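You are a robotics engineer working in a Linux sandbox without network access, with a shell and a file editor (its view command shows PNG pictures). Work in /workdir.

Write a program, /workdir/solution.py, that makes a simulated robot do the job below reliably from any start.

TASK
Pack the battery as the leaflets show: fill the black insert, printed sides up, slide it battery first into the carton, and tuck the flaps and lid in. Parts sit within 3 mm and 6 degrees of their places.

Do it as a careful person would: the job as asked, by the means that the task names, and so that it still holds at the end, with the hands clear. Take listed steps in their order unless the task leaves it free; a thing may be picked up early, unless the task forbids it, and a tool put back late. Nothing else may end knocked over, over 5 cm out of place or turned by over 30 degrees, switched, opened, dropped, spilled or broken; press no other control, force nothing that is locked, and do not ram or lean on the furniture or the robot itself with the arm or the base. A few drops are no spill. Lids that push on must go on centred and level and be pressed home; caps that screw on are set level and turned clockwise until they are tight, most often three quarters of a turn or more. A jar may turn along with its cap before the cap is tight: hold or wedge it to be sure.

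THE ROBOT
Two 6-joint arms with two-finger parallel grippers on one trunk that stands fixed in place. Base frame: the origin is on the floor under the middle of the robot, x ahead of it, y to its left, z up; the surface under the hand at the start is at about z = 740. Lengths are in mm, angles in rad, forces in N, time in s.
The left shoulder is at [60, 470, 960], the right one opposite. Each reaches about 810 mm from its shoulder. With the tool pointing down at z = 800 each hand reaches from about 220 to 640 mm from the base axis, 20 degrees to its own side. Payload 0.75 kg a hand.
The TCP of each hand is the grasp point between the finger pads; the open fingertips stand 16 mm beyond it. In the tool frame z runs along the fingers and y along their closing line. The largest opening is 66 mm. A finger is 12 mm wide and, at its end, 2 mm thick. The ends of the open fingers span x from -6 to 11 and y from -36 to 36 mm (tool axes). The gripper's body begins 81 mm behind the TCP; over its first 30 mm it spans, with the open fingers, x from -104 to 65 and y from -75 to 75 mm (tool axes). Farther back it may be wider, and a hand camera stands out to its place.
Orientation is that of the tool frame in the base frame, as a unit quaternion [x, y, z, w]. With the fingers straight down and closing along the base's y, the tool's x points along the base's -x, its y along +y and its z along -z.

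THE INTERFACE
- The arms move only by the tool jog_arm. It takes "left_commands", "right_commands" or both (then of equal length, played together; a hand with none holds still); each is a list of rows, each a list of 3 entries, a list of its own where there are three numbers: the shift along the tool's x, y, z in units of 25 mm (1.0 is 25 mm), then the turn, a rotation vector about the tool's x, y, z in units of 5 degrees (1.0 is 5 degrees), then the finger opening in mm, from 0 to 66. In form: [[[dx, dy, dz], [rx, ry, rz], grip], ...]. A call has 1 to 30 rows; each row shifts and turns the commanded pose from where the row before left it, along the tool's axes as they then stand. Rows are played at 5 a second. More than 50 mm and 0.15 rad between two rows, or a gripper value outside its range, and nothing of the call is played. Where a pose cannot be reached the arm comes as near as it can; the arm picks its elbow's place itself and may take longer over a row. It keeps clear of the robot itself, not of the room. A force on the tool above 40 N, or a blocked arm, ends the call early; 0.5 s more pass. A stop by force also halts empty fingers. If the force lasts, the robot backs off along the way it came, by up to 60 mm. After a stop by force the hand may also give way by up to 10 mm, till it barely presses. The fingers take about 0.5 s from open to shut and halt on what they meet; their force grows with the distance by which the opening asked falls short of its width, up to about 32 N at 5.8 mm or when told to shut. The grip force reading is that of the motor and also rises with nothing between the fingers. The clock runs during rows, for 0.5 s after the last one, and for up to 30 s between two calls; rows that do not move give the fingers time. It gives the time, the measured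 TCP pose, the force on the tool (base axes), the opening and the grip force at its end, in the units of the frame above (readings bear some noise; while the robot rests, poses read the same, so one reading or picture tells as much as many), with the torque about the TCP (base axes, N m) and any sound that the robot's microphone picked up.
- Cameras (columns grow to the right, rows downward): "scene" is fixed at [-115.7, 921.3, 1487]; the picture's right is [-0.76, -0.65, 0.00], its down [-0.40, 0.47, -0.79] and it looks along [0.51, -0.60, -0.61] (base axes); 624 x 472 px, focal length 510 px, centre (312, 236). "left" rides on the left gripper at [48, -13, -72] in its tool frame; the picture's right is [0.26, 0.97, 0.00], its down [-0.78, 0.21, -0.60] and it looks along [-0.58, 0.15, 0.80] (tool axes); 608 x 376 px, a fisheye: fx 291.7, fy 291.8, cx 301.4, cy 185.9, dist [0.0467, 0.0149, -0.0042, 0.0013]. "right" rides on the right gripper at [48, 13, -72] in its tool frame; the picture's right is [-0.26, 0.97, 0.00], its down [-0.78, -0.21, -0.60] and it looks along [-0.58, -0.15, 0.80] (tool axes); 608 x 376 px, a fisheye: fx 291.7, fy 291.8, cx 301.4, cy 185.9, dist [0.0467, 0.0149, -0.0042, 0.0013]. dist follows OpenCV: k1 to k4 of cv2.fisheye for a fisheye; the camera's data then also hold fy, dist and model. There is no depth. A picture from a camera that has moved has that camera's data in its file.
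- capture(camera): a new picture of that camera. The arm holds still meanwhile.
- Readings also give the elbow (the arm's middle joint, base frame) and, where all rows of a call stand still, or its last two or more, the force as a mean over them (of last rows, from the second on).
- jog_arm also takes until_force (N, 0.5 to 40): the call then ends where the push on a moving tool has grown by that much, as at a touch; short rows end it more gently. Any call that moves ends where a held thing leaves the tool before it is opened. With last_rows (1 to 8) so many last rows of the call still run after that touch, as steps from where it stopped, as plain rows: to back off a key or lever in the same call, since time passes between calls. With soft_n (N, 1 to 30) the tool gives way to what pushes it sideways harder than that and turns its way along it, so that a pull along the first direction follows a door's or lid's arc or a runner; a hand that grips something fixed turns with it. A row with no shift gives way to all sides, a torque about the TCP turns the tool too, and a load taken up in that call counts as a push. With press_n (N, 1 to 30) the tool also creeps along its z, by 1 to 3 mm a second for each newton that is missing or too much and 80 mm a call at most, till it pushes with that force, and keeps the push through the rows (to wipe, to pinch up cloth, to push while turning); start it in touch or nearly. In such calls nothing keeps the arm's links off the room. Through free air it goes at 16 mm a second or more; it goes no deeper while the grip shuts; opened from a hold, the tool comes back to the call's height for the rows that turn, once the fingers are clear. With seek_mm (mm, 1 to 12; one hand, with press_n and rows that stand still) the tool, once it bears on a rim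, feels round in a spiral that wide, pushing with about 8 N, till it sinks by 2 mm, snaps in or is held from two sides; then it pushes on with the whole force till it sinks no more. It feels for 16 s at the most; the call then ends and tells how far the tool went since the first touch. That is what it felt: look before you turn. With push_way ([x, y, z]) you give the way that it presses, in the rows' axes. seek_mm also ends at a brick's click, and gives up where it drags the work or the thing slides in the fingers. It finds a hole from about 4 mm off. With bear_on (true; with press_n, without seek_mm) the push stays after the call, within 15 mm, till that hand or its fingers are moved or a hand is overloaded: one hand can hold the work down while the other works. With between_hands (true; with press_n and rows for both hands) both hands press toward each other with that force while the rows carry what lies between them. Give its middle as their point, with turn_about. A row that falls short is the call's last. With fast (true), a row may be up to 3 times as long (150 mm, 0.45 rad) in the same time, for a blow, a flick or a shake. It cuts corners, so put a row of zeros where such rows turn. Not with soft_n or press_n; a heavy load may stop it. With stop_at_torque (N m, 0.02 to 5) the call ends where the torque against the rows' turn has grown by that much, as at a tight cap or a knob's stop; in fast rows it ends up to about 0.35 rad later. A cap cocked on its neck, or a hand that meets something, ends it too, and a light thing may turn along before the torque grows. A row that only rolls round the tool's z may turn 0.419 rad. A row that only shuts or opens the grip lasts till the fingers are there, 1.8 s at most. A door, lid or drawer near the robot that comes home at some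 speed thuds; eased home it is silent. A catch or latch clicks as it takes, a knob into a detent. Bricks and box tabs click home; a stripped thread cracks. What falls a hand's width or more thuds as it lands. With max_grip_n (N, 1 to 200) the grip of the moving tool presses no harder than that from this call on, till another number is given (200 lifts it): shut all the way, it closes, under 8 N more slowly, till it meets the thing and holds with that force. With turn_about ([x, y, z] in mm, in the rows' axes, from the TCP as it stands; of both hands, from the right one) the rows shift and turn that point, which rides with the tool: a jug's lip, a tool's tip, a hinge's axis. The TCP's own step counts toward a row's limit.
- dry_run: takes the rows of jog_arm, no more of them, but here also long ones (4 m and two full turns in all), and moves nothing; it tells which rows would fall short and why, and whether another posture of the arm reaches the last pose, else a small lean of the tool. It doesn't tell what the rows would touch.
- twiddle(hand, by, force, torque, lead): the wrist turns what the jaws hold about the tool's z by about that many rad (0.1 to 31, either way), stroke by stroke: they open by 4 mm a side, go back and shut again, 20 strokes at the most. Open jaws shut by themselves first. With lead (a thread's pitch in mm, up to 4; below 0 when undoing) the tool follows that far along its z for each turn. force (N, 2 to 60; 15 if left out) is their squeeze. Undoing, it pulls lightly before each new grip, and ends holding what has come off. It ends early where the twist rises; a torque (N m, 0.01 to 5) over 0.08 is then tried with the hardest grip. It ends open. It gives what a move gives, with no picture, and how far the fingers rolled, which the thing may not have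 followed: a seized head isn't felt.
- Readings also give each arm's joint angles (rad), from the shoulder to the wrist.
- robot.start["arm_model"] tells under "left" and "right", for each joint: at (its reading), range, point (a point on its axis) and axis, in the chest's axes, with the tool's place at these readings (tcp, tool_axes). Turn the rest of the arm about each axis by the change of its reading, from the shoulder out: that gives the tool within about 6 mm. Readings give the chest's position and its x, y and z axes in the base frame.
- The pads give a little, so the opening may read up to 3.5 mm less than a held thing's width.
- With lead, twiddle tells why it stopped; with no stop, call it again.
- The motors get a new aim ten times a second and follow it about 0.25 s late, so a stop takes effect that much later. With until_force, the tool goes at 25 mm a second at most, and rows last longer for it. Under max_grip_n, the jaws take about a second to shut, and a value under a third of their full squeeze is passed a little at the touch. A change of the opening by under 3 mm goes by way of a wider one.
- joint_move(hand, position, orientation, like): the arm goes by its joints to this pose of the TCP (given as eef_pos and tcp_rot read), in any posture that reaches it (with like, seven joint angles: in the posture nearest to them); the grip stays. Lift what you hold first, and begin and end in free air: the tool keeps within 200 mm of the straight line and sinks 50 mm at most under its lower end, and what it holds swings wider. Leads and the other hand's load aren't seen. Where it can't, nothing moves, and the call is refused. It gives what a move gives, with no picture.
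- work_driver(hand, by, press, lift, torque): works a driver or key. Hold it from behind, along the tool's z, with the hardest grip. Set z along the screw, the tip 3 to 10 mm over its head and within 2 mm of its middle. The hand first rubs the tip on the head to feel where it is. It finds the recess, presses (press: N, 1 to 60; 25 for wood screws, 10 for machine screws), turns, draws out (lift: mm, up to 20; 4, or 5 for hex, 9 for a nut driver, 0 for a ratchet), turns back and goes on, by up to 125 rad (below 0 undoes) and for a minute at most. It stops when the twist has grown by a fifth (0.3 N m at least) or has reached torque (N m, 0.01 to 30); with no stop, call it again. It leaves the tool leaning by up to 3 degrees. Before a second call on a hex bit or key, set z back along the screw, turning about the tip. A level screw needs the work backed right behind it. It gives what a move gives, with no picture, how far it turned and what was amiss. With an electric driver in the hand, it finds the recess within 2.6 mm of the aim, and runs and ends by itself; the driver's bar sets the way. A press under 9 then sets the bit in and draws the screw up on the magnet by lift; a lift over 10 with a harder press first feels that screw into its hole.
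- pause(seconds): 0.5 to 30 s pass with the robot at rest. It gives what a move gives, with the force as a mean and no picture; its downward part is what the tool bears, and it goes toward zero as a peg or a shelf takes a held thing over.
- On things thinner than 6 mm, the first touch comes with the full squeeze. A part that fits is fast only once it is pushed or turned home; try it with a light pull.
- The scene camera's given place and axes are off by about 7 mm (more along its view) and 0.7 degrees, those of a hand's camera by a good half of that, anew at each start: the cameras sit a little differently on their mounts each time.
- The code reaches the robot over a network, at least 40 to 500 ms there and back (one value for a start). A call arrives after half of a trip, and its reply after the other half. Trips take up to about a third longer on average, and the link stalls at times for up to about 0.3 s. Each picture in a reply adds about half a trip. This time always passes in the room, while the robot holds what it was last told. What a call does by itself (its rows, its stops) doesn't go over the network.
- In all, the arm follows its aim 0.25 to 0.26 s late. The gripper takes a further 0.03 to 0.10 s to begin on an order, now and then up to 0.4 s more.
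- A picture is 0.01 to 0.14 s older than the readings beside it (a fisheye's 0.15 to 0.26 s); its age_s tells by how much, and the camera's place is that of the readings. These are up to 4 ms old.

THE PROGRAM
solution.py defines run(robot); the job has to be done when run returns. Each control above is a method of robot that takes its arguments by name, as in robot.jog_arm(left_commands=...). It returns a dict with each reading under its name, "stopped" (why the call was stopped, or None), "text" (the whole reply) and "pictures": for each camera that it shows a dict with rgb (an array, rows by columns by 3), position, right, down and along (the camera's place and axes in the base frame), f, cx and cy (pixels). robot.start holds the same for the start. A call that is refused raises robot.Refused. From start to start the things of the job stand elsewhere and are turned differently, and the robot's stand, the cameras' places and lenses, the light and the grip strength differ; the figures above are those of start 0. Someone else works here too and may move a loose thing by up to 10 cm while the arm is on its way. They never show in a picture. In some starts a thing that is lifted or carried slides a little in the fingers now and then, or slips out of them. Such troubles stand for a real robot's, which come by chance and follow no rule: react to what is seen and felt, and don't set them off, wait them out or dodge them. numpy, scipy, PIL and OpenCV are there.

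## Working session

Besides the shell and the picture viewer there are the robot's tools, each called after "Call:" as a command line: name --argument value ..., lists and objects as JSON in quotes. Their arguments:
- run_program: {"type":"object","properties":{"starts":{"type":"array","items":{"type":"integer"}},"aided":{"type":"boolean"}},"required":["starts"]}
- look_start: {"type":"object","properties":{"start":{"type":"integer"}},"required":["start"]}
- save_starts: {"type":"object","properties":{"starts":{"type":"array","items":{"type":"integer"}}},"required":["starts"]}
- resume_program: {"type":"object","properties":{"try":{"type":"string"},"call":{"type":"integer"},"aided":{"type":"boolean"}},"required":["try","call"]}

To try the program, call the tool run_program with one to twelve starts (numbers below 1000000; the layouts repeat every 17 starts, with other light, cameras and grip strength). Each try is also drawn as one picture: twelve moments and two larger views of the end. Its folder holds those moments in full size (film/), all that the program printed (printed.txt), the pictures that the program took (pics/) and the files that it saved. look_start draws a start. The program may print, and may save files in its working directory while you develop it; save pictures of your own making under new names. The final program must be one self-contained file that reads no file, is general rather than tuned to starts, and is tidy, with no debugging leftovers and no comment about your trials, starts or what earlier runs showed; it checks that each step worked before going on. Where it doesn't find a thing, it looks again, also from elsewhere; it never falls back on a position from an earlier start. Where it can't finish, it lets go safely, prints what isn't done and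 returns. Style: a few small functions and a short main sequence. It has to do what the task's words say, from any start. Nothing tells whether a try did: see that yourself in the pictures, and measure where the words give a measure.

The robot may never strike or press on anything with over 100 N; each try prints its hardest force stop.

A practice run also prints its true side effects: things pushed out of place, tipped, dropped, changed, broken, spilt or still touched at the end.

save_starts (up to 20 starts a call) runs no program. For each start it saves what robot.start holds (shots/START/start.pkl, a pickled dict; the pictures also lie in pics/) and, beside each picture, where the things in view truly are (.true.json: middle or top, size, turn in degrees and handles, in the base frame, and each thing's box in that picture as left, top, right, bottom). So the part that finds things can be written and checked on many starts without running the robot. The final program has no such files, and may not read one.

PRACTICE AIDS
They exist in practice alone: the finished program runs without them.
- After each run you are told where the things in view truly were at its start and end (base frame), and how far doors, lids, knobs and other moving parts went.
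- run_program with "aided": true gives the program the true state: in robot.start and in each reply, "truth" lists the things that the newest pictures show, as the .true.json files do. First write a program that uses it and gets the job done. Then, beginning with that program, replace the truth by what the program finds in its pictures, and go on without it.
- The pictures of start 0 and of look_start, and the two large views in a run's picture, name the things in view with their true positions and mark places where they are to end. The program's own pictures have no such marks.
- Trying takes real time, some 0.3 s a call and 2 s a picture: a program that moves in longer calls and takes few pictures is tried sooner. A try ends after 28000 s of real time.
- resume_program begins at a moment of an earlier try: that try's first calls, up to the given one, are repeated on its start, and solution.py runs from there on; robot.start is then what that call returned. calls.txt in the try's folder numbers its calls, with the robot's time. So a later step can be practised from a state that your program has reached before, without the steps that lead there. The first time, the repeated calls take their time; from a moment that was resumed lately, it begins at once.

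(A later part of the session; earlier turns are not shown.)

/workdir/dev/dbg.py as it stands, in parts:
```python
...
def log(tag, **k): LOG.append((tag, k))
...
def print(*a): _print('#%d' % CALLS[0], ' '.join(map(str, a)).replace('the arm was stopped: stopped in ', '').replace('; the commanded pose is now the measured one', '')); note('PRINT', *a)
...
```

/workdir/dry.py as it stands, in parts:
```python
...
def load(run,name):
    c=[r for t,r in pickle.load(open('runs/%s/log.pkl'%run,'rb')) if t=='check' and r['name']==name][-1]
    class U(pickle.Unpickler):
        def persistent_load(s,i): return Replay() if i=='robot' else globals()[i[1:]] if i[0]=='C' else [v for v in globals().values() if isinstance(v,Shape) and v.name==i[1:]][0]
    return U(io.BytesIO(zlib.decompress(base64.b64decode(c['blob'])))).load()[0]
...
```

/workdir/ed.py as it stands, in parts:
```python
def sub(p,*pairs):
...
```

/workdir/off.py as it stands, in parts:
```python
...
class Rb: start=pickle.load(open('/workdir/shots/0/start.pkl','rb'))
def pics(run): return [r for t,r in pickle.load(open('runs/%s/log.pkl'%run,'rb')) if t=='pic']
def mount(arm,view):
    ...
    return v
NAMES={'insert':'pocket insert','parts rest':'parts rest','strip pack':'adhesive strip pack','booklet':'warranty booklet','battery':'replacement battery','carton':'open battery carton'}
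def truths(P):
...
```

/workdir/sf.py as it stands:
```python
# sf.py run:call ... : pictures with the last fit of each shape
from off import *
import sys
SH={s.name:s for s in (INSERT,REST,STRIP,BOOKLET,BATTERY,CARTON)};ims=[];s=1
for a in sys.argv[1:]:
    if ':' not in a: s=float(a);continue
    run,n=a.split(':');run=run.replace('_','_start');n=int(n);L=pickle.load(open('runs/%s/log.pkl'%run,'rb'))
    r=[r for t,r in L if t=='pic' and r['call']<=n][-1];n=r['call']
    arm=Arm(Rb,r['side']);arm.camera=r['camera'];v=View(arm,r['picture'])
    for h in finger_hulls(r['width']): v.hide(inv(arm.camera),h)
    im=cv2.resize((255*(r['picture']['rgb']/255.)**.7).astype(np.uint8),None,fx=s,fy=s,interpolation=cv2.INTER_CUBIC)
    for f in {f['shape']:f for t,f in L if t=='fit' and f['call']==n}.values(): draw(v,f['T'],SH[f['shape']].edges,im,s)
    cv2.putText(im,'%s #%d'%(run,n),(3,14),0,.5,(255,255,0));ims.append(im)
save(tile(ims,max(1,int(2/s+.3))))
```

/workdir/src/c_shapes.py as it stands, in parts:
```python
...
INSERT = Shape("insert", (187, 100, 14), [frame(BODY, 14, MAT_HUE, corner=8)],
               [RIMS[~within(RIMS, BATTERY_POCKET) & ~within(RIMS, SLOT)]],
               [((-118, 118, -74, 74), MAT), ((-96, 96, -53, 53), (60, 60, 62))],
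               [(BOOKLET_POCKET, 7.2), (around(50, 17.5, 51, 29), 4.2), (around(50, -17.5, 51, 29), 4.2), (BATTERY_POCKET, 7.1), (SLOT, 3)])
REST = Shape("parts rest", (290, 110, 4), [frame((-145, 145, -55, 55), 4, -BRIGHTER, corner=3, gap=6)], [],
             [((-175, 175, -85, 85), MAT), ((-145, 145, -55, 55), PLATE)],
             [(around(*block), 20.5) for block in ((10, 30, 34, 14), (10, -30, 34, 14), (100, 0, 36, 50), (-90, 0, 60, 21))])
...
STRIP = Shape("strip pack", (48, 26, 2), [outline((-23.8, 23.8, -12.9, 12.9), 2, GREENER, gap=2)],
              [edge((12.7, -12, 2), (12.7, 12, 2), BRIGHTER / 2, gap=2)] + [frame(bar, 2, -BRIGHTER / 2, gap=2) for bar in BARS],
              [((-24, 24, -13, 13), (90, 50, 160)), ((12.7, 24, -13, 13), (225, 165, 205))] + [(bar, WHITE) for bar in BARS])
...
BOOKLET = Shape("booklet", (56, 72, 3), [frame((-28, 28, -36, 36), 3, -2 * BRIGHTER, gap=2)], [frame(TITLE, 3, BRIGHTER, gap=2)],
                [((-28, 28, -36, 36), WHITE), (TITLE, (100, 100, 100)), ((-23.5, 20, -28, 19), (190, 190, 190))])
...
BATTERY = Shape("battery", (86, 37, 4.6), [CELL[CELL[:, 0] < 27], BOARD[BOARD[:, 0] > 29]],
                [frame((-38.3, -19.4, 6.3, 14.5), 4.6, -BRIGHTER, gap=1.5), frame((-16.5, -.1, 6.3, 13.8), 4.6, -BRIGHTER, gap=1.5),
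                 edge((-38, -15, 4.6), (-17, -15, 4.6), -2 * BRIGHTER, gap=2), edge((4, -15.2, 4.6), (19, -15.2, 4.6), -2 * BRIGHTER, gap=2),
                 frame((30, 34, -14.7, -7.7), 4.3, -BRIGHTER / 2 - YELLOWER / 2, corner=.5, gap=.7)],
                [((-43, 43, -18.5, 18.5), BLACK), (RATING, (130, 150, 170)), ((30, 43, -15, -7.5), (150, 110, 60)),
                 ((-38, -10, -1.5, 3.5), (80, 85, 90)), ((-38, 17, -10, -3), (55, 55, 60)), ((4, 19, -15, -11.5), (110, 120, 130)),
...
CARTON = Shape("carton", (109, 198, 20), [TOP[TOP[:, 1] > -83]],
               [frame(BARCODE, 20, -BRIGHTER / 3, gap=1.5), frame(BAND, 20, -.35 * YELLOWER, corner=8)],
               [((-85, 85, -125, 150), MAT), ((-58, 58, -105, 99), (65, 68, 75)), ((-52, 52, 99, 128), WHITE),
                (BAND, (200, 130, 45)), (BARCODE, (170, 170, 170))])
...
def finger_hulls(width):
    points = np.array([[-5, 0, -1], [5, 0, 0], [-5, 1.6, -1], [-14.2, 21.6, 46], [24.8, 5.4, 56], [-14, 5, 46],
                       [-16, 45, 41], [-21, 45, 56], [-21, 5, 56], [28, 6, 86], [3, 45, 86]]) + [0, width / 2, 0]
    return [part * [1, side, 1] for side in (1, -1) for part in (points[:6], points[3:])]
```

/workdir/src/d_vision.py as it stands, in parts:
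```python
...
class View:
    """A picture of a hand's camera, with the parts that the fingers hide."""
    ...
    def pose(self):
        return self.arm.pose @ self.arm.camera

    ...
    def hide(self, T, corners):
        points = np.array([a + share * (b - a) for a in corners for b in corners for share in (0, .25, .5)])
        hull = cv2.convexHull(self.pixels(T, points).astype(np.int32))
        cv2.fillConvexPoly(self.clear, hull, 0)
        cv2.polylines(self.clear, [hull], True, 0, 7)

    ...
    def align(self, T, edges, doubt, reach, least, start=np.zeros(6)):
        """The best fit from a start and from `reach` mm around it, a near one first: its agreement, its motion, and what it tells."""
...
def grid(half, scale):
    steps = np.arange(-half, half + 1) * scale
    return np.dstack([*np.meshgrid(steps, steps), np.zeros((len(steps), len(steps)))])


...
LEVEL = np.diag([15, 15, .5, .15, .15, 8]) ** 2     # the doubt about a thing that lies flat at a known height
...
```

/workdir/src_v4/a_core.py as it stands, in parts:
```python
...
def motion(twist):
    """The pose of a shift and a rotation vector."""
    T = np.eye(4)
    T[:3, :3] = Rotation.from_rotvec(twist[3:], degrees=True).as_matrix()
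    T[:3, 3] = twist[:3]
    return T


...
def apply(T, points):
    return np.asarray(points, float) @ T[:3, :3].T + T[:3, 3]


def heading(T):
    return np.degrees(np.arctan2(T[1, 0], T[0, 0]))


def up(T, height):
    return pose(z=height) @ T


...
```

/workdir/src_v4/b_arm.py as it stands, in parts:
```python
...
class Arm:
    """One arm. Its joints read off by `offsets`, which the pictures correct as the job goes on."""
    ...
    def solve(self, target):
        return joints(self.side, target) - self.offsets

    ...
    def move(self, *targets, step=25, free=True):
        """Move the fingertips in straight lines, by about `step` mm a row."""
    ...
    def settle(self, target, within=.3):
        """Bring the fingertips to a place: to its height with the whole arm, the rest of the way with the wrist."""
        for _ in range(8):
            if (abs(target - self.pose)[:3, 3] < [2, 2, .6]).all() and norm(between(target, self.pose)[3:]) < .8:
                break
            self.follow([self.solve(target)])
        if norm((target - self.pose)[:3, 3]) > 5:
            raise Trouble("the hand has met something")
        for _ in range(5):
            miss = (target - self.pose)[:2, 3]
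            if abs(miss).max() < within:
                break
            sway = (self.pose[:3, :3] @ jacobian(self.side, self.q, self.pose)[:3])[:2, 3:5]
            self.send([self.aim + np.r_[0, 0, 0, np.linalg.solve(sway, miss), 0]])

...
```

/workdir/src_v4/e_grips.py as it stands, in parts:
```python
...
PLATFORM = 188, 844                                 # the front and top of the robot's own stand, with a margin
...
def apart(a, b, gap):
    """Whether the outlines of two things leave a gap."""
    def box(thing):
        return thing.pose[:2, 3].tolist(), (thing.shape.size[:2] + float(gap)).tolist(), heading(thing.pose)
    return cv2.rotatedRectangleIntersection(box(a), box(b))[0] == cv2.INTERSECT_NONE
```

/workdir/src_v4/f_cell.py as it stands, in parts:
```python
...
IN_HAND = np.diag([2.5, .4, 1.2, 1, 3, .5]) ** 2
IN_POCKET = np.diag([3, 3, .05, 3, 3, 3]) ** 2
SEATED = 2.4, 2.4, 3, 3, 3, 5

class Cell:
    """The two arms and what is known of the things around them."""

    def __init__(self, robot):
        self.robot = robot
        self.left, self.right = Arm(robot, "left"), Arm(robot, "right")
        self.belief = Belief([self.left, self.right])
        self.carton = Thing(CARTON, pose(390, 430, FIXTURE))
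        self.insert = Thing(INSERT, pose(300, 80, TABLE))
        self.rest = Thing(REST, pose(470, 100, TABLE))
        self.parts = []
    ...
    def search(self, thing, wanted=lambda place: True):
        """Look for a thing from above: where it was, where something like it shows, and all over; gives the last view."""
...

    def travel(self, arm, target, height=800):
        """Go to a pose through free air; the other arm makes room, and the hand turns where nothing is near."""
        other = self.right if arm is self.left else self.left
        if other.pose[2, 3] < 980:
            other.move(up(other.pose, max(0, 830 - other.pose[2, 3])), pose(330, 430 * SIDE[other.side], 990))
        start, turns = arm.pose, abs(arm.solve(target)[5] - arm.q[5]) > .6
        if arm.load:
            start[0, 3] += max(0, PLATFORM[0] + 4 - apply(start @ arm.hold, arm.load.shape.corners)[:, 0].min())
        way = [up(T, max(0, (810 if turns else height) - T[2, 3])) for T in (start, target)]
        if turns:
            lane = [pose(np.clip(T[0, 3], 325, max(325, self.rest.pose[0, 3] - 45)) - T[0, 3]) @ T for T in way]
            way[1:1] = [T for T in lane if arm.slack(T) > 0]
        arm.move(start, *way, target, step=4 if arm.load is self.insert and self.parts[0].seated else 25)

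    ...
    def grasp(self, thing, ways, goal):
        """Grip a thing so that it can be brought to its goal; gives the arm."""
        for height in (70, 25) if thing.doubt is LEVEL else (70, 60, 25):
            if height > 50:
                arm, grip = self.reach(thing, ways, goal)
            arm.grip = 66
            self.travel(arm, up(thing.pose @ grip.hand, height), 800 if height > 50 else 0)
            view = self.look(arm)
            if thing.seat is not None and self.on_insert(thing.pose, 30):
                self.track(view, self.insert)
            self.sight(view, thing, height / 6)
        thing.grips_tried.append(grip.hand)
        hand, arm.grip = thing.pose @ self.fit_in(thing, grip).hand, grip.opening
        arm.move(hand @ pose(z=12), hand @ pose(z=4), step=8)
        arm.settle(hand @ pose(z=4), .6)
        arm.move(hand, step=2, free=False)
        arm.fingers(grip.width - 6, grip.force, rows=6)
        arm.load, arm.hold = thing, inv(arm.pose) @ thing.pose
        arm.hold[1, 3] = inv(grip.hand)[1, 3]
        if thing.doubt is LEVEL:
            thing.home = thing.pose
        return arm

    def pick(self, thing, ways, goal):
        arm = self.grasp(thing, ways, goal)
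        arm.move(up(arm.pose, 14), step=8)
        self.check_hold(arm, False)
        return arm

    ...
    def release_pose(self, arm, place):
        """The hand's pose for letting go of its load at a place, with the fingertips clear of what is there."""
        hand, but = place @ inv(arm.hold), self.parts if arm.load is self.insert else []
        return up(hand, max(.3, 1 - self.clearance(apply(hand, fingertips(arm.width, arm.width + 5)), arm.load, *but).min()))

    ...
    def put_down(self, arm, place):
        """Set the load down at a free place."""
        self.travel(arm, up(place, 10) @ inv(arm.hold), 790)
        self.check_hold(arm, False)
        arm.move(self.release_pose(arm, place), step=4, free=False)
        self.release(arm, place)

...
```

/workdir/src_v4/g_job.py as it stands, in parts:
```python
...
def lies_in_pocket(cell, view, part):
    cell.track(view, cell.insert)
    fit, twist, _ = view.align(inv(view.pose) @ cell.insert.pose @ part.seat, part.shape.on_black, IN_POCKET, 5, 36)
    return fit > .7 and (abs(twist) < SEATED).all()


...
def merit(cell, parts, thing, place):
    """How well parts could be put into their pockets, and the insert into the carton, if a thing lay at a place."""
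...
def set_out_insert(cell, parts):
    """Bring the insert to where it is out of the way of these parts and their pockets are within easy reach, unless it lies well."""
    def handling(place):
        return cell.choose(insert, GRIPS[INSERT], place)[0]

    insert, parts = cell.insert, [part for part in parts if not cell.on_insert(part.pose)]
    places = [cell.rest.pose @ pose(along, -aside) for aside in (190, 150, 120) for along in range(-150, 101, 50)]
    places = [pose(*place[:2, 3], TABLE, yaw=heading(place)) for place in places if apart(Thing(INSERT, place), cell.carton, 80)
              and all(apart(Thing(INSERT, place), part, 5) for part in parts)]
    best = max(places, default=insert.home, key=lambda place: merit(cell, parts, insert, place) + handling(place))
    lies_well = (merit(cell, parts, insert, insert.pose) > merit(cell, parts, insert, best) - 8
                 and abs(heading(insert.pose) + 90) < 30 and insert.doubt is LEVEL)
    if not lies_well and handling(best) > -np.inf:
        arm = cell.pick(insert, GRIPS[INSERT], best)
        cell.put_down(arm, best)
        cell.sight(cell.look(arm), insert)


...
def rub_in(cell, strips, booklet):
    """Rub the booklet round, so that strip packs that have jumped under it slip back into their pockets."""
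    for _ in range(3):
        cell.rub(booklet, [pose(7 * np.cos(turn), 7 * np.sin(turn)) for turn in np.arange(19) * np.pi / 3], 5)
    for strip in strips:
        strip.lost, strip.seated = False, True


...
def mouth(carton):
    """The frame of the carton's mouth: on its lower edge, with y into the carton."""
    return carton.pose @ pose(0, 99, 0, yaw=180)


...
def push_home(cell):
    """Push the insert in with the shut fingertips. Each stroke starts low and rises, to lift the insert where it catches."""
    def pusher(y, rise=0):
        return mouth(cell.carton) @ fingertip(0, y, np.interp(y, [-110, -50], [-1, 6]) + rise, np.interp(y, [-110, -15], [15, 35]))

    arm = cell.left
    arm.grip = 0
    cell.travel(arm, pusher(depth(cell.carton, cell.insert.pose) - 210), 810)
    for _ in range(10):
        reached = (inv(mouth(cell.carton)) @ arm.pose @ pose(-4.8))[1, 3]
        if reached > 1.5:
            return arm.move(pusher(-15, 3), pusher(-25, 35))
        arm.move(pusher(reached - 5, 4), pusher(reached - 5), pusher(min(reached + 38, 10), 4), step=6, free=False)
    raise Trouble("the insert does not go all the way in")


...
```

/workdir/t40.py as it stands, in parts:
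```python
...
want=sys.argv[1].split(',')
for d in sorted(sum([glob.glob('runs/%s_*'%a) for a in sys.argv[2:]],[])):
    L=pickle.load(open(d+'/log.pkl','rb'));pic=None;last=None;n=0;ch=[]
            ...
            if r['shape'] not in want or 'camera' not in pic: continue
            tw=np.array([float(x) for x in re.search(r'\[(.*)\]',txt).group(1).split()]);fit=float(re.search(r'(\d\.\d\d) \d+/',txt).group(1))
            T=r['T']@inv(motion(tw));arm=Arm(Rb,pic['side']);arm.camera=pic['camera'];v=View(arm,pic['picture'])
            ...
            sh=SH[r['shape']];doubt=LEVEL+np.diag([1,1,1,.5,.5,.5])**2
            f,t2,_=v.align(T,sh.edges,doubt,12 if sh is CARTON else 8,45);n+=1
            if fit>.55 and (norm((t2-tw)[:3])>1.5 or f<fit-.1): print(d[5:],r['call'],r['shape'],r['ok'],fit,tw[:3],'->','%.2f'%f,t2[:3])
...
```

```bash
cd /workdir && sed -i 's/f,t2,_=v.align(T,sh.edges,doubt/f,t2,_=v.align(T,sh.edges if sh in (CARTON,INSERT) else sh.edges,doubt/' t40.py && python3 t40.py insert 046 | awk '$2>25 || NF<3' | cut -c1-150; python3 sf.py 046_18:106 046_18:218 046_19:229 046_18:410 1
```

```text
046_start17 102 insert True 0.98 [-0.67 -0.29 -0.38] -> 0.78 [-2.24 -0.55 -1.43]
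046_start17 104 insert True 0.98 [-0.84  0.13  0.36] -> 0.70 [-0.82 -0.1   0.17]
046_start17 123 insert True 1.0 [-0.72 -0.51 -1.24] -> 0.83 [-0.6  -0.52 -1.25]
046_start17 178 insert True 0.95 [-0.2   1.49  0.17] -> 0.61 [ 0.14  1.56 -1.1 ]
046_start17 180 insert True 0.94 [ 0.22 -0.24 -0.61] -> 0.55 [ 0.21 -0.25 -0.57]
046_start17 182 insert True 0.95 [-0.15 -0.1  -0.32] -> 0.64 [-0.14 -0.09 -0.34]
runs/046_start17 28
046_start18 106 insert True 0.91 [-13.13   0.12  -1.03] -> 0.67 [ 0.3   0.03 -0.98]
046_start18 108 insert True 0.64 [-0.52  0.98  1.13] -> 0.97 [12.85  0.9   1.09]
046_start18 117 insert False 0.62 [-7.66  0.25  0.09] -> 0.98 [14.21  0.44  0.05]
046_start18 121 insert True 1.0 [14.13  0.78  0.14] -> 0.68 [4.16 0.73 0.06]
046_start18 193 insert True 0.94 [-0.82 -0.59 -1.4 ] -> 0.68 [-0.81 -1.57 -2.29]
046_start18 195 insert True 1.0 [-0.09 -0.25  0.63] -> 0.87 [ 0.01 -0.22  0.54]
046_start18 236 insert True 1.0 [-0.12 -0.14 -0.3 ] -> 0.84 [-0.04 -0.19 -0.07]
046_start18 399 insert True 0.97 [-0.14  0.13 -0.46] -> 0.63 [ 0.21  0.23 -1.6 ]
046_start18 401 insert True 0.96 [ 0.13 -0.08 -0.3 ] -> 0.55 [ 0.18 -0.09 -0.4 ]
046_start18 403 insert True 0.94 [-0.27 -0.03 -0.91] -> 0.66 [-0.34 -0.02 -0.81]
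runs/046_start18 66
046_start19 129 insert True 0.99 [ 1.36 -0.59  0.07] -> 0.63 [ 1.22 -1.2  -0.64]
046_start19 131 insert True 1.0 [-0.43  1.15  0.19] -> 0.79 [-0.16  1.34 -0.44]
046_start19 167 insert True 0.97 [ 0.   -0.79  0.31] -> 0.70 [ 0.15 -0.89  0.51]
046_start19 220 insert True 1.0 [ 2.72 -1.26  0.3 ] -> 0.64 [ 2.92 -1.24 -0.27]
046_start19 222 insert True 0.97 [ 0.02 -0.65 -0.39] -> 0.62 [ 0.15 -0.57 -0.67]
046_start19 224 insert True 0.99 [ 0.11  0.48 -0.41] -> 0.63 [-0.05  0.53 -0.13]
runs/046_start19 37
046_start22 87 insert True 1.0 [-0.19 -0.59  0.45] -> 0.69 [ 0.67 -0.34 -1.3 ]
046_start22 89 insert True 0.98 [0.55 0.7  0.87] -> 0.72 [0.92 0.64 0.24]
046_start22 114 insert True 0.99 [ 1.02  0.26 -0.74] -> 0.81 [ 1.09  0.24 -0.69]
046_start22 171 insert True 0.97 [-0.72 -2.92 -0.57] -> 0.63 [-0.54 -2.95 -1.12]
046_start22 173 insert True 0.98 [-0.28  0.28 -0.4 ] -> 0.63 [-0.22  0.3  -0.65]
046_start22 175 insert True 1.0 [ 0.09 -0.19  0.31] -> 0.73 [ 0.07 -0.21  0.37]
runs/046_start22 25
046_start23 112 insert True 0.96 [-1.24  2.33  1.79] -> 0.80 [-0.77  2.73  1.44]
046_start23 114 insert True 1.0 [-0.54 -0.4  -0.62] -> 0.80 [-0.54 -0.48 -0.54]
046_start23 144 insert True 0.93 [-1.46  0.41 -2.12] -> 0.81 [-1.19  0.45 -2.16]
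046_start23 146 insert True 0.99 [-1.01 -0.11 -0.24] -> 0.85 [-0.94 -0.13 -0.29]
046_start23 536 insert False 0.76 [  6.06  -4.98 -12.41] -> 0.71 [-0.3  -0.11 -0.1 ]
046_start23 536 insert False 0.76 [  6.06  -4.97 -12.41] -> 0.71 [-0.31 -0.1  -0.09]
046_start23 536 insert False 0.76 [  6.06  -4.98 -12.41] -> 0.71 [-0.31 -0.1  -0.09]
046_start23 538 insert False 0.77 [ 2.29 -1.05 -3.88] -> 0.67 [ 0.   -0.1  -0.86]
046_start23 538 insert False 0.77 [ 2.28 -1.05 -3.88] -> 0.67 [-0.01 -0.1  -0.86]
046_start23 538 insert False 0.77 [ 2.29 -1.05 -3.88] -> 0.67 [ 0.   -0.1  -0.85]
046_start23 538 insert False 0.77 [ 2.16 -1.24 -4.08] -> 0.67 [-0.2  -0.25 -0.94]
046_start23 539 insert False 0.77 [ 2.23 -1.09 -3.99] -> 0.66 [-0.15 -0.1  -0.83]
046_start23 539 insert False 0.77 [ 2.23 -1.09 -3.99] -> 0.66 [-0.15 -0.1  -0.83]
046_start23 539 insert False 0.77 [ 2.23 -1.09 -3.99] -> 0.66 [-0.15 -0.1  -0.83]
046_start23 539 insert False 0.77 [ 2.15 -1.22 -4.13] -> 0.66 [-0.27 -0.21 -0.9 ]
runs/046_start23 86
046_start24 98 insert True 1.0 [-0.31  0.59 -0.6 ] -> 0.85 [-0.3   0.59 -0.61]
046_start24 133 insert True 1.0 [ 1.41 -0.81 -1.5 ] -> 0.75 [ 1.53 -0.38 -0.92]
046_start24 135 insert True 1.0 [-1.12  0.98  0.83] -> 0.79 [-0.93  1.03  0.57]
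046_start24 198 insert True 1.0 [-0.26 -0.99 -0.05] -> 0.85 [-0.38 -1.02 -0.03]
046_start24 259 insert True 0.97 [ 3.59 -2.9  -2.3 ] -> 0.58 [ 3.82 -2.96 -2.6 ]
046_start24 261 insert True 0.97 [0.2  0.01 0.08] -> 0.64 [0.17 0.07 0.29]
046_start24 263 insert True 0.94 [-0.24 -0.58 -0.11] -> 0.68 [-0.22 -0.58  0.13]
runs/046_start24 43
046_start26 135 insert True 0.91 [-3.69  0.45  1.98] -> 0.70 [-1.56  1.11  3.08]
046_start26 137 insert True 1.0 [ 2.74 -1.25 -2.32] -> 0.76 [ 2.45 -1.33 -1.88]
046_start26 174 insert True 0.94 [-0.11  1.25  1.28] -> 0.81 [-0.09  1.23  1.3 ]
046_start26 230 insert True 0.98 [ 2.58 -2.19 -1.33] -> 0.64 [ 2.66 -2.25 -1.17]
046_start26 232 insert True 0.98 [ 0.69 -0.22  0.46] -> 0.62 [ 0.62 -0.12  0.57]
046_start26 234 insert True 0.96 [-0.6  -0.74  0.48] -> 0.64 [-0.5  -0.69  0.47]
runs/046_start26 30
046_start29 117 insert True 0.87 [-0.58  0.45 -0.04] -> 0.71 [0.13 0.53 0.55]
046_start29 119 insert True 1.0 [ 0.33 -0.8  -0.2 ] -> 0.70 [ 0.29 -0.77 -0.17]
046_start29 141 insert True 1.0 [1.37 0.11 0.39] -> 0.81 [1.42 0.11 0.39]
046_start29 143 insert True 1.0 [-1.19 -0.01 -0.06] -> 0.90 [-1.17 -0.04 -0.11]
046_start29 199 insert True 0.97 [ 0.29 -1.9  -1.77] -> 0.62 [ 0.55 -1.94 -2.31]
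046_start29 201 insert True 0.97 [0.64 0.43 0.6 ] -> 0.64 [0.72 0.46 0.39]
046_start29 203 insert True 0.94 [ 0.31  0.29 -0.19] -> 0.68 [ 0.27  0.28 -0.05]
runs/046_start29 29
```

```bash
cd /workdir && cat > t41.py <<'E'
import pickle,glob,sys,re,numpy as np
from off import *
for name in ('booklet','strip pack','battery'):
  print(name)
  for d in sorted(sum([glob.glob('runs/%s_*'%a) for a in sys.argv[1:]],[])):
    L=pickle.load(open(d+'/log.pkl','rb'));pic=None
    for t,r in L:
        if t=='pic': pic=r
        if t=='note' and r['text'].startswith('misfit '+name):
            T=pic['truth'] or [];ins=[t for t in T if t['name']=='pocket insert']
            s=''
            if ins:
                i=ins[0];P=inv(pose(*i['centre'][:2],i['centre'][2]-7,yaw=i['yaw']))
                s=' '.join('%s y%.0f t%.0f'%(apply(P,t['centre']).round(1),(t['yaw']-i['yaw']+180)%360-180,t['tilt']) for t in T if t['name']==NAMES[name] and abs(apply(P,t['centre'])[1])<50)
            print(' ',d[5:].replace('_start','_'),r['call'],' '.join(r['text'][8+len(name):].split()),'|',' '.join(s.split()))
E
python3 t41.py 046 036 > /tmp/o.txt; sed -n '/^booklet/,/^strip/p' /tmp/o.txt | cut -c1-130; sed -n '/^battery/,$p' /tmp/o.txt | cut -c1-130
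```

```text
booklet
  036_11 131 True [-0.95 -0.06 0. 0.99 -0.31 -0.26] 0.98 162/164 | [49.2 0.3 9. ] y0 t0
  036_13 175 True [-0.32 -0.05 0.01 0.52 0.94 0.12] 0.95 150/161 | [49.4 0.9 10. ] y1 t2
  036_14 107 True [ 0.38 -0.15 -0.01 0.31 0.5 0.2 ] 0.99 162/164 | [50.1 0.4 9. ] y0 t0
  036_3 164 True [ 0.22 -0.47 0.01 -0.42 0.08 0.23] 0.98 162/164 | [50. 0.5 9. ] y0 t0
  036_4 203 True [ 0.31 0.71 0. 0.34 -0.12 -0.09] 0.99 161/162 | [50. 1. 9.] y0 t0
  036_8 141 True [ 0.69 0.01 -0.01 -0.18 -0.56 0.22] 0.99 162/164 | [51.2 -0.4 9. ] y0 t0
  046_17 110 True [-0.35 -0.18 -0. -0.09 0.31 0.06] 0.98 160/164 | [49.5 0.1 9. ] y1 t0
  046_18 209 False [ 0.47 1.49 0. 1.9 0.99 -0.46] 0.63 120/164 | [50. 2.1 12. ] y1 t5
  046_18 218 True [-0.11 2.28 0. 1.21 -1.03 0.4 ] 1.00 164/164 | [50. 2.1 12. ] y1 t5
  046_18 291 True [-0.21 -0.3 -0. 1.16 2. 1.28] 1.00 164/164 | [51. -0.8 9. ] y1 t0
  046_18 340 True [-0.15 0.51 -0. -0.33 0.79 0.11] 1.00 138/138 | [49. 0.1 9. ] y0 t0
  046_19 141 False [-3.69 -0.62 0.01 -5.65 3.25 0.96] 0.73 119/164 | [48.1 -0.5 12. ] y-1 t6
  046_19 150 True [-2.22 -0.43 0. -0.44 1.78 -0.42] 1.00 164/164 | [48.1 -0.5 12. ] y-1 t6
  046_22 100 True [ 0.27 0.7 0.01 0.06 -0.19 0.03] 0.99 146/148 | [50.2 0.3 9. ] y0 t0
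  046_23 125 True [-0.44 0.15 -0.01 0.04 -0.21 -0.12] 0.98 161/164 | [49.1 1.3 9. ] y0 t0
  046_23 221 True [-0.58 0.53 -0. 1.24 1.35 0.69] 1.00 164/164 | [50.1 0.4 9. ] y0 t0
  046_23 291 True [-0.16 0.88 -0. -0.73 1.42 0.37] 1.00 142/142 | [50.1 1.3 9. ] y1 t0
  046_23 375 True [ 0.45 0.44 -0. 1.04 1.5 -0. ] 1.00 160/160 | [50.1 1.3 9. ] y0 t0
  046_23 455 True [ 0.48 0.66 -0. -0.92 1.28 0.05] 1.00 145/145 | [50. 0.3 9. ] y0 t0
  046_23 539 False [ 0.08 -0.56 -0. -0.43 4.71 0.48] 0.92 156/164 | [50. 0. 9.] y0 t3
  046_24 145 False [-2.78 -0.72 0.01 -6.12 3.92 0.09] 0.74 125/164 | [49. -0.6 12. ] y-2 t6
  046_24 157 True [-1.78 -0.51 0. -1.11 1.68 -1.36] 1.00 164/164 | [49. -0.6 12. ] y-2 t6
  046_26 150 True [ 0.56 0.36 -0.01 0.09 -0.13 -0.04] 0.97 159/164 | [51.2 0.5 9. ] y0 t0
  046_29 129 True [-0.83 0.56 0.02 0.12 -1.03 0.67] 0.98 161/164 | [49. 0.7 9. ] y1 t0
strip pack
battery
  036_11 171 True [-0.49 -0.22 0. 0.5 0.18 -0.71] 0.87 74/95 | [-40.1 -0.5 9. ] y0 t0
  036_13 222 True [-0.4 -0.22 0. -1.01 -1.68 -0.12] 0.84 79/95 | [-41.3 -0.8 9. ] y0 t0
  036_14 143 True [-0.15 0.31 0. -0.91 -1.92 -0.32] 0.82 77/95 | [-41. 0.1 9. ] y-1 t0
  036_4 240 True [ 0.08 0.97 0. -1.35 -1.95 -0.41] 0.84 75/93 | [-40. 2. 9.] y0 t0
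  036_8 174 True [-0.53 -0.2 0. -0.53 -1.81 -0.2 ] 0.85 79/95 | [-40.2 -0.5 9. ] y0 t0
  046_17 142 True [ 0.16 0.24 0. -1.08 -1.75 -0.24] 0.84 78/95 | [-39.5 -0.5 9. ] y0 t0
  046_18 264 True [-0.82 -1.2 0. 0.35 1.48 -0.01] 0.86 74/95 | [-41. -0.6 9. ] y0 t0
  046_18 290 True [ 0.49 -1.27 0. -0.19 -0.08 0.02] 0.88 86/95 | [-39. -0.6 9. ] y0 t0
  046_18 339 True [-0.11 -0.31 0. 0.37 0.97 -0.01] 0.95 93/95 | [-40. -0.3 9. ] y0 t0
  046_19 185 True [-0.57 -0.49 0. 0.52 2.41 -0.85] 0.86 74/95 | [-41. -0.1 9. ] y0 t0
  046_22 136 True [-0.36 -0.32 0. -1.36 -2.04 0.29] 0.81 75/95 | [-39.8 -1. 9. ] y1 t0
  046_23 170 True [-0.52 -0.53 0. -0.91 -1.63 -0.08] 0.86 79/95 | [-41. 0.1 9. ] y0 t0
  046_23 220 True [ 0.59 -0.3 0. -0.18 -0.19 -0.14] 0.86 85/95 | [-39.1 -1. 9. ] y0 t0
  046_23 290 True [-0. 0.08 0. -0.01 1.21 0.04] 0.95 93/95 | [-40. -0.6 9. ] y0 t0
  046_23 374 True [ 0.42 0.1 0. -0.05 1.13 -0.45] 0.84 82/95 | [-39. 0.4 9. ] y0 t0
  046_23 454 True [0.32 0.61 0. 0.42 0.99 0.02] 0.95 92/95 | [-40. 0.4 9. ] y0 t0
  046_23 538 True [ 1.8 0.22 -0. -0.21 0.98 -0.07] 0.87 83/95 | [-40. -1. 9.] y1 t3
  046_24 222 True [-0.86 0.14 0. 0.49 0.24 -0.48] 0.89 80/95 | [-41. 0.1 9. ] y-1 t0
  046_26 195 True [ 1. 0.56 0. -0.81 -1.93 -0.5 ] 0.84 80/95 | [-39.2 0.6 9. ] y0 t0
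  046_29 164 True [-0.05 0.98 0. -0.96 -1.69 -0.12] 0.84 79/95 | [-40. 0.6 9. ] y0 t0
```

```bash
cd /workdir && cat > t42.py <<'E'
import pickle,glob,sys,re,numpy as np
from off import *
SH={s.name:s for s in (INSERT,REST,STRIP,BOOKLET,BATTERY,CARTON)}
name=sys.argv[1]
for d in sorted(sum([glob.glob('runs/%s_*'%a) for a in sys.argv[2:]],[])):
    L=pickle.load(open(d+'/log.pkl','rb'));pic=None;last=None
    for t,r in L:
        if t=='pic': pic=r
        if t=='note' and r['text'].startswith('misfit '+name): last=r['text']
        elif t=='fit' and last:
            txt,last=last,None
            tw=np.array([float(x) for x in re.search(r'\[(.*)\]',txt).group(1).split()])
            T=r['T']@inv(motion(tw));arm=Arm(Rb,pic['side']);arm.camera=pic['camera'];v=View(arm,pic['picture'])
            for h in finger_hulls(pic['width']): v.hide(inv(arm.camera),h)
            sh=SH[name]
            f,t2,known=v.align(T,sh.on_black,np.diag([3,3,3,5,5,3])**2,5,36)
            top=apply(motion(t2),sh.corners*[1,1,0])[:,2]
            Tr=pic['truth'] or [];ins=[t for t in Tr if t['name']=='pocket insert'];s=''
            if ins:
                i=ins[0];P=inv(pose(*i['centre'][:2],i['centre'][2]-7,yaw=i['yaw']))
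                s=' '.join('%s t%.0f'%(apply(P,t['centre']).round(0),t['tilt']) for t in Tr if t['name']==NAMES[name] and abs(apply(P,t['centre'])[1])<50)
            print(d[5:].replace('_start','_'),r['call'],'d%.0f'%norm(T[:3,3]),'%.2f'%f,' '.join(str(t2.round(1)).split()),'top %.1f'%top.max(),'|',' '.join(s.split()))
E
python3 t42.py booklet 046 036 | cut -c1-130;  python3 t42.py battery 046 | cut -c1-130; python3 t42.py "strip pack" 046 | cut -c1-130
```

```text
036_11 131 d140 0.98 [-1. -0.1 0.1 0.9 -0.3 -0.3] top 0.8 | [49. 0. 9.] t0
036_13 175 d128 0.98 [-0.4 0.2 1. 1.7 0.3 0.4] top 2.1 | [49. 1. 10.] t2
036_14 107 d131 0.99 [ 0.4 -0.1 -0.1 0.2 0.4 0.2] top 0.2 | [50. 0. 9.] t0
036_3 164 d129 0.98 [ 0.2 -0.4 0.3 -0.2 -0.3 0.3] top 0.6 | [50. 0. 9.] t0
036_4 203 d123 0.99 [ 0.3 0.7 0.1 0.2 -0.2 -0.1] top 0.3 | [50. 1. 9.] t0
036_8 141 d127 0.97 [ 0.7 -0. -0.3 -0.5 -0.2 0.2] top 0.1 | [51. -0. 9.] t0
046_17 110 d132 0.98 [-0.3 -0.2 -0.1 -0.2 0.2 0.1] top 0.2 | [49. 0. 9.] t0
046_18 209 d138 0.98 [-0. 2.1 3.5 5.8 -0. 0.2] top 7.2 | [50. 2. 12.] t5
046_18 218 d291 1.00 [-0.2 2.3 1.9 3.9 -0.7 0.4] top 4.8 | [50. 2. 12.] t5
046_18 291 d301 1.00 [ 0.2 -0.3 -1.9 -0.2 0.6 1.1] top -1.5 | [51. -1. 9.] t0
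046_18 340 d211 1.00 [-0.1 0.6 -0.5 0.4 0.2 0.1] top -0.1 | [49. 0. 9.] t0
046_19 141 d143 0.99 [-2.4 -0.1 3.7 -0. 5.8 -0.6] top 6.6 | [48. -0. 12.] t6
046_19 150 d296 1.00 [-2.2 -0.4 0.8 -0.1 4.3 -0.4] top 3.0 | [48. -0. 12.] t6
046_22 100 d127 0.99 [ 0.3 0.6 0.2 -0.2 -0.3 0. ] top 0.5 | [50. 0. 9.] t0
046_23 125 d135 0.96 [-0.4 0. -0.5 -0.4 0.2 -0.2] top -0.1 | [49. 1. 9.] t0
046_23 221 d305 1.00 [-0.3 0.5 -1.3 0.5 0.5 0.6] top -0.8 | [50. 0. 9.] t0
046_23 291 d212 1.00 [-0.1 1. -0.6 -0. 0.8 0.4] top -0.2 | [50. 1. 9.] t0
046_23 375 d218 1.00 [ 0.7 0.3 -1.2 0. 0.5 -0.1] top -0.9 | [50. 1. 9.] t0
046_23 455 d213 1.00 [ 0.6 0.8 -0.8 0.2 0.2 0.1] top -0.6 | [50. 0. 9.] t0
046_23 539 d306 1.00 [ 2. -1.3 -5.5 -2.6 2.2 -0.2] top -2.8 | [50. 0. 9.] t3
046_24 145 d137 0.99 [-1.6 -0.4 3.3 -0.6 6.4 -1.4] top 6.8 | [49. -1. 12.] t6
046_24 157 d298 1.00 [-1.8 -0.5 1.2 -0.9 5. -1.3] top 4.3 | [49. -1. 12.] t6
046_26 150 d130 0.96 [ 0.6 0.3 -0.2 -0.1 0.1 -0. ] top -0.1 | [51. 0. 9.] t0
046_29 129 d133 0.99 [-0.8 0.5 0.5 0.2 -0. 0.7] top 0.6 | [49. 1. 9.] t0
046_17 142 d127 0.88 [-0.1 0.2 1. -0.4 -0.9 -0.1] top 1.8 | [-39. -1. 9.] t0
046_18 264 d124 0.86 [-0.8 -0.8 1.4 1.9 -0.6 0.4] top 2.5 | [-41. -1. 9.] t0
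046_18 290 d298 0.88 [ 0.5 -1.3 0.5 -0.6 -0.3 0.1] top 0.9 | [-39. -1. 9.] t0
046_18 339 d219 0.95 [-0. -0.4 0.3 0.1 0.9 -0. ] top 1.0 | [-40. -0. 9.] t0
046_19 185 d129 0.86 [-0.4 -0.1 1.6 1.9 -0.1 -0.4] top 2.3 | [-41. -0. 9.] t0
046_22 136 d123 0.81 [-0.8 -0.6 1.7 -1.5 -0.6 0.2] top 2.6 | [-40. -1. 9.] t0
046_23 170 d130 0.89 [-0.9 -0.6 1.2 -0.9 -0.4 0.1] top 1.8 | [-41. 0. 9.] t0
046_23 220 d298 0.86 [ 0.6 -0.3 0.8 -0.5 -0.4 -0.1] top 1.2 | [-39. -1. 9.] t0
046_23 290 d219 0.95 [-0. 0. 0. -0.4 1.5 0.1] top 1.3 | [-40. -1. 9.] t0
046_23 374 d217 0.82 [ 0.6 0.3 1.2 -0.7 1.3 -0.4] top 2.4 | [-39. 0. 9.] t0
046_23 454 d221 0.95 [0.4 0.5 0.4 0.3 0.9 0. ] top 1.1 | [-40. 0. 9.] t0
046_23 538 d289 0.88 [ 1.8 0.1 -0.1 -1. 1.7 -0.1] top 1.5 | [-40. -1. 9.] t3
046_24 222 d133 0.89 [-0.8 0.4 1.3 2.3 -0.8 -0.2] top 2.6 | [-41. 0. 9.] t0
046_26 195 d126 0.81 [ 0.7 0.4 1. -1. -1. -0.4] top 2.1 | [-39. 1. 9.] t0
046_29 164 d122 0.84 [-0.4 0.8 1.1 -1.7 -0.4 -0. ] top 2.0 | [-40. 1. 9.] t0
046_17 61 d130 1.00 [-0.2 -0.7 0.3 -0.5 -0.9 0.2] top 0.8 | [49. 17. 5.] t0
046_17 88 d128 1.00 [-0.1 -0.3 0.3 -1.1 -0.9 -0. ] top 0.9 | [ 50. -17. 5.] t0 [49. 17. 5.] t0
046_18 95 d134 1.00 [-0.6 -0.4 0.1 0.6 -1.3 -0.3] top 0.8 | [50. 17. 5.] t0
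046_18 117 d134 0.74 [ 0.5 -0.3 5. -2.1 13.6 0.6] top 11.1 | [ 36. -19. 11.] t14 [50. 16. 5.] t0
046_18 126 d297 0.24 [-1.6 -1. 1.4 -0.6 1.6 0.1] top 2.2 | [ 36. -19. 11.] t14 [50. 16. 5.] t0
046_18 179 d128 1.00 [-0.7 -0.4 0.7 -0.8 -0. 0.1] top 0.9 | [ 50. -18. 5.] t0 [50. 17. 5.] t0
046_19 79 d140 1.00 [-0.2 0.3 -0.4 -0.4 -1.4 -0.2] top 0.2 | [49. 18. 5.] t0
046_19 109 d143 1.00 [-0.4 -0. 0.1 -0.8 -0.9 -0.4] top 0.7 | [ 49. -17. 5.] t0 [49. 18. 5.] t0
046_22 43 d128 1.00 [ 0.5 0.7 -0.3 -0.8 0.2 -0.1] top -0.0 | [51. 18. 5.] t0
046_22 73 d129 1.00 [-0. -0.9 0.5 -1.6 -0.6 -0.3] top 1.2 | [ 50. -18. 5.] t0 [50. 18. 5.] t0
046_23 67 d131 1.00 [ 0.4 0.4 -0.3 0.7 0.7 -0.2] top 0.1 | [50. 19. 5.] t0
046_23 93 d132 1.00 [ 0.1 0.5 -0.4 -0.7 0.5 -0.3] top -0.1 | [ 50. -16. 5.] t0 [50. 19. 5.] t0
046_24 85 d133 1.00 [ 0.2 0.2 -0.7 -1. 0.5 0.1] top -0.3 | [51. 17. 5.] t0
046_24 110 d136 1.00 [ 0.2 -0. 0.1 -1. 0.4 0.1] top 0.5 | [ 50. -18. 5.] t0 [51. 17. 5.] t0
046_26 80 d135 1.00 [ 0.2 -0.5 -0.4 -0.5 0.5 -0.3] top -0.1 | [51. 16. 5.] t0
046_26 113 d131 1.00 [-0.4 -0.4 -0.1 -0.8 0.3 0.2] top 0.3 | [ 50. -19. 5.] t0 [51. 16. 5.] t0
046_29 78 d127 1.00 [ 0.6 0.3 0.1 0.3 0.1 -0.2] top 0.2 | [50. 18. 5.] t0
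046_29 97 d125 1.00 [ 0.1 0.2 0.8 0.2 -0.1 0.5] top 0.8 | [ 50. -17. 5.] t0 [50. 18. 5.] t0
```

```bash
cd /workdir && python3 - <<'E'
from ed import sub
sub('src/f_cell.py',
('IN_POCKET = ','\n\nclass Cell'),
'''IN_POCKET = np.diag([3, 3, 3, 5, 5, 3]) ** 2
SEATED = {STRIP: 2.2, BOOKLET: 2.3, BATTERY: 3.6}   # how high a corner may seem to stand over its seat
''',
'''        if arm.load:
            start[0, 3] += max(0, PLATFORM[0] + 4 - apply(start @ arm.hold, arm.load.shape.corners)[:, 0].min())
''','''        if arm.load:
            start = self.way_out(start @ arm.hold, arm.load.shape) @ start
''',
'''    def travel(self, arm''','''    def way_out(self, place, shape):
        """The shift that takes a load out from under the carton's open lid and away from the robot's stand."""
        points, at = apply(place, grid(4, 1 / 8).reshape(-1, 3) * shape.size), mouth(self.carton)
        x, y, z = apply(inv(at), points).T
        back = (y + 45)[(abs(x) < 65) & (y < 20) & (z < -10)].max(initial=0)
        return pose(*[max(0, PLATFORM[0] + 4 - points[:, 0].min()), 0, 0] - back * at[:3, 1])

    def travel(self, arm''',
'''        arm.move(hand, step=2, free=False)
''','''        for _ in range(3):
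            arm.move(hand, step=2, free=False)
            if (arm.pose - hand)[2, 3] < .7:
                break
''',
'arm.move(up(arm.pose, 14), step=8)','arm.move(up(arm.pose, 9), step=8)',
'max(.3, 1 - self.clearance','max(.5, 1.6 - self.clearance',
'''        self.travel(arm, up(place, 10) @ inv(arm.hold), 790)
''','''        arm.load.home = place
        self.travel(arm, up(place, 10) @ inv(arm.hold), 790)
''')
sub('src/b_arm.py',
'''        for _ in range(5):
            miss''','''        for _ in range(10):
            miss''',
'np.linalg.solve(sway, miss), 0]','np.linalg.solve(sway, .6 * miss), 0]')
sub('src/g_job.py',
'''    return fit > .7 and (abs(twist) < SEATED).all()''',
'''    risen = (apply(motion(twist), part.shape.corners) - part.shape.corners)[:, 2].max()
    return fit > .7 and abs(twist[:2]).max() < 2.6 and abs(twist[5]) < 5 and risen < SEATED[part.shape]''',
('    lies_well = (','    if not lies_well'),
'''    lies_well = (merit(cell, parts, insert, insert.pose) > merit(cell, parts, insert, best) - (20 if insert.grips_tried else 8)
                 and abs(heading(insert.pose) + 90) < 30 and insert.doubt is LEVEL and apart(insert, cell.carton, 45))
''')
E
cat gr.py | head -40; python3 gr.py 046 | tail -12; grep -n "def contents" -A5 dev/dbg.py | cut -c1-150; cat runs/046_start19/printed.txt | tail -5; ls runs/046_start19
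```

```text
import sys,glob,pickle,re,numpy as np
rows={}
for d in sorted(sum([glob.glob('runs/%s_start*'%a) for a in sys.argv[1:]],[])):
    N=[r for t,r in pickle.load(open(d+'/log.pkl','rb')) if t=='note']
    for i,r in enumerate(N):
        if r['text'].startswith('GRASP'):
            v=[np.array(x.split(),float) for x in re.findall(r'\[([^\]]*)\]',r['text'])]
            f=np.array(re.findall(r'\[([^\]]*)\]',N[i-1]['text'])[0].split(),float)
            h=N[i+1]['text'];hv=[np.array(x.split(),float) for x in re.findall(r'\[([^\]]*)\]',h)]
            w=r['text'].split();name=w[2]
            end=[n['text'] for n in N[i+1:i+22] if n['text'].startswith(('misfit','PRINT','GRASP'))][:1]
            rows.setdefault(name,[]).append('%s#%d %s p%.0f plan %.1f miss %.1f rise %.1f seen %s %s | %s'%(d[5:].replace('start',''),r['call'],w[1][0],v[1][4],v[1][2],v[2][2]-v[1][2]-f[2],f[2],'%.1f'%(hv[1][2]-v[1][2]) if h.startswith('hold') else '-',re.findall(r'w [\d.]+',N[i-1]['text'])[0],' '.join(end[0].split()).replace('misfit ','').replace('strip pack','').replace('booklet','').replace('battery','')[:60] if end and not end[0].startswith('GRASP') else ''))
for n,v in rows.items(): print(n,*v,sep='\n  ')
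  046_26#131 r p0 plan -1.0 miss 0.6 rise -0.5 seen -0.8 w 55.2 |  True [ 0.56 0.36 -0.01 0.09 -0.13 -0.04] 0.97 159/164
  046_29#113 l p27 plan 1.2 miss -1.0 rise 1.9 seen -0.3 w 55.3 |  True [-0.83 0.56 0.02 0.12 -1.03 0.67] 0.98 161/164
battery
  046_17#119 l p10 plan 0.3 miss -0.3 rise 0.4 seen 0.6 w 36.3 |  True [ 0.16 0.24 0. -1.08 -1.75 -0.24] 0.84 78/95
  046_18#232 l p10 plan 0.3 miss -1.5 rise 1.4 seen -0.2 w 36.2 |  True [-0.82 -1.2 0. 0.35 1.48 -0.01] 0.86 74/95
  046_19#161 l p10 plan 0.3 miss 2.4 rise 0.8 seen 1.5 w 36.1 |  True [-0.57 -0.49 0. 0.52 2.41 -0.85] 0.86 74/95
  046_22#110 l p10 plan 0.3 miss -0.4 rise -0.1 seen -0.2 w 36.3 |  True [-0.36 -0.32 0. -1.36 -2.04 0.29] 0.81 75/95
  046_23#140 l p10 plan 0.3 miss 1.1 rise 0.8 seen 1.3 w 36.3 |  True [-0.52 -0.53 0. -0.91 -1.63 -0.08] 0.86 79/95
  046_24#170 l p10 plan 0.3 miss -0.8 rise 0.4 seen 0.2 w 35.9 | PRINT Trying again: the arm was stopped: stopped in row 10 (
  046_24#192 l p10 plan 0.7 miss 3.7 rise -0.2 seen 2.2 w 35.8 |  True [-0.86 0.14 0. 0.49 0.24 -0.48] 0.89 80/95
  046_26#170 l p10 plan 0.3 miss -1.5 rise -0.5 seen -1.5 w 36.4 |  True [ 1. 0.56 0. -0.81 -1.93 -0.5 ] 0.84 80/95
  046_29#137 l p10 plan 0.3 miss -0.7 rise -0.4 seen -1.4 w 36.4 |  True [-0.05 0.98 0. -0.96 -1.69 -0.12] 0.84 79/95
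147:def contents(robot, tag=''):
148-    T = robot.capture(camera='scene')['truth'] + robot.capture(camera='left')['truth']
149-    T = list({(t['name'], tuple(t['centre'])): t for t in T if t['name'] in ('pocket insert', 'adhesive strip pack', 'warranty booklet', 'replacem
150-    i = [t for t in T if t['name'] == 'pocket insert'][0]; P = inv(pose(*i['centre'][:2], i['centre'][2] - 7, yaw=i['yaw']))
151-    _print(tag, 'insert', i['centre'], i['yaw'], i['tilt'], *['| %s %s y%d t%d' % (t['name'].split()[1][:4], apply(P, t['centre']).round(), t['yaw
#144 Trying again: the booklet does not lie in its pocket
#262 Trying again: the lid is not tucked in
#274 Trying again: the lid is not tucked in
#286 Trying again: the lid is not tucked in
#296 The battery is packed.
calls.txt
film
film.png
log.pkl
pics
printed.txt
solution.py
```

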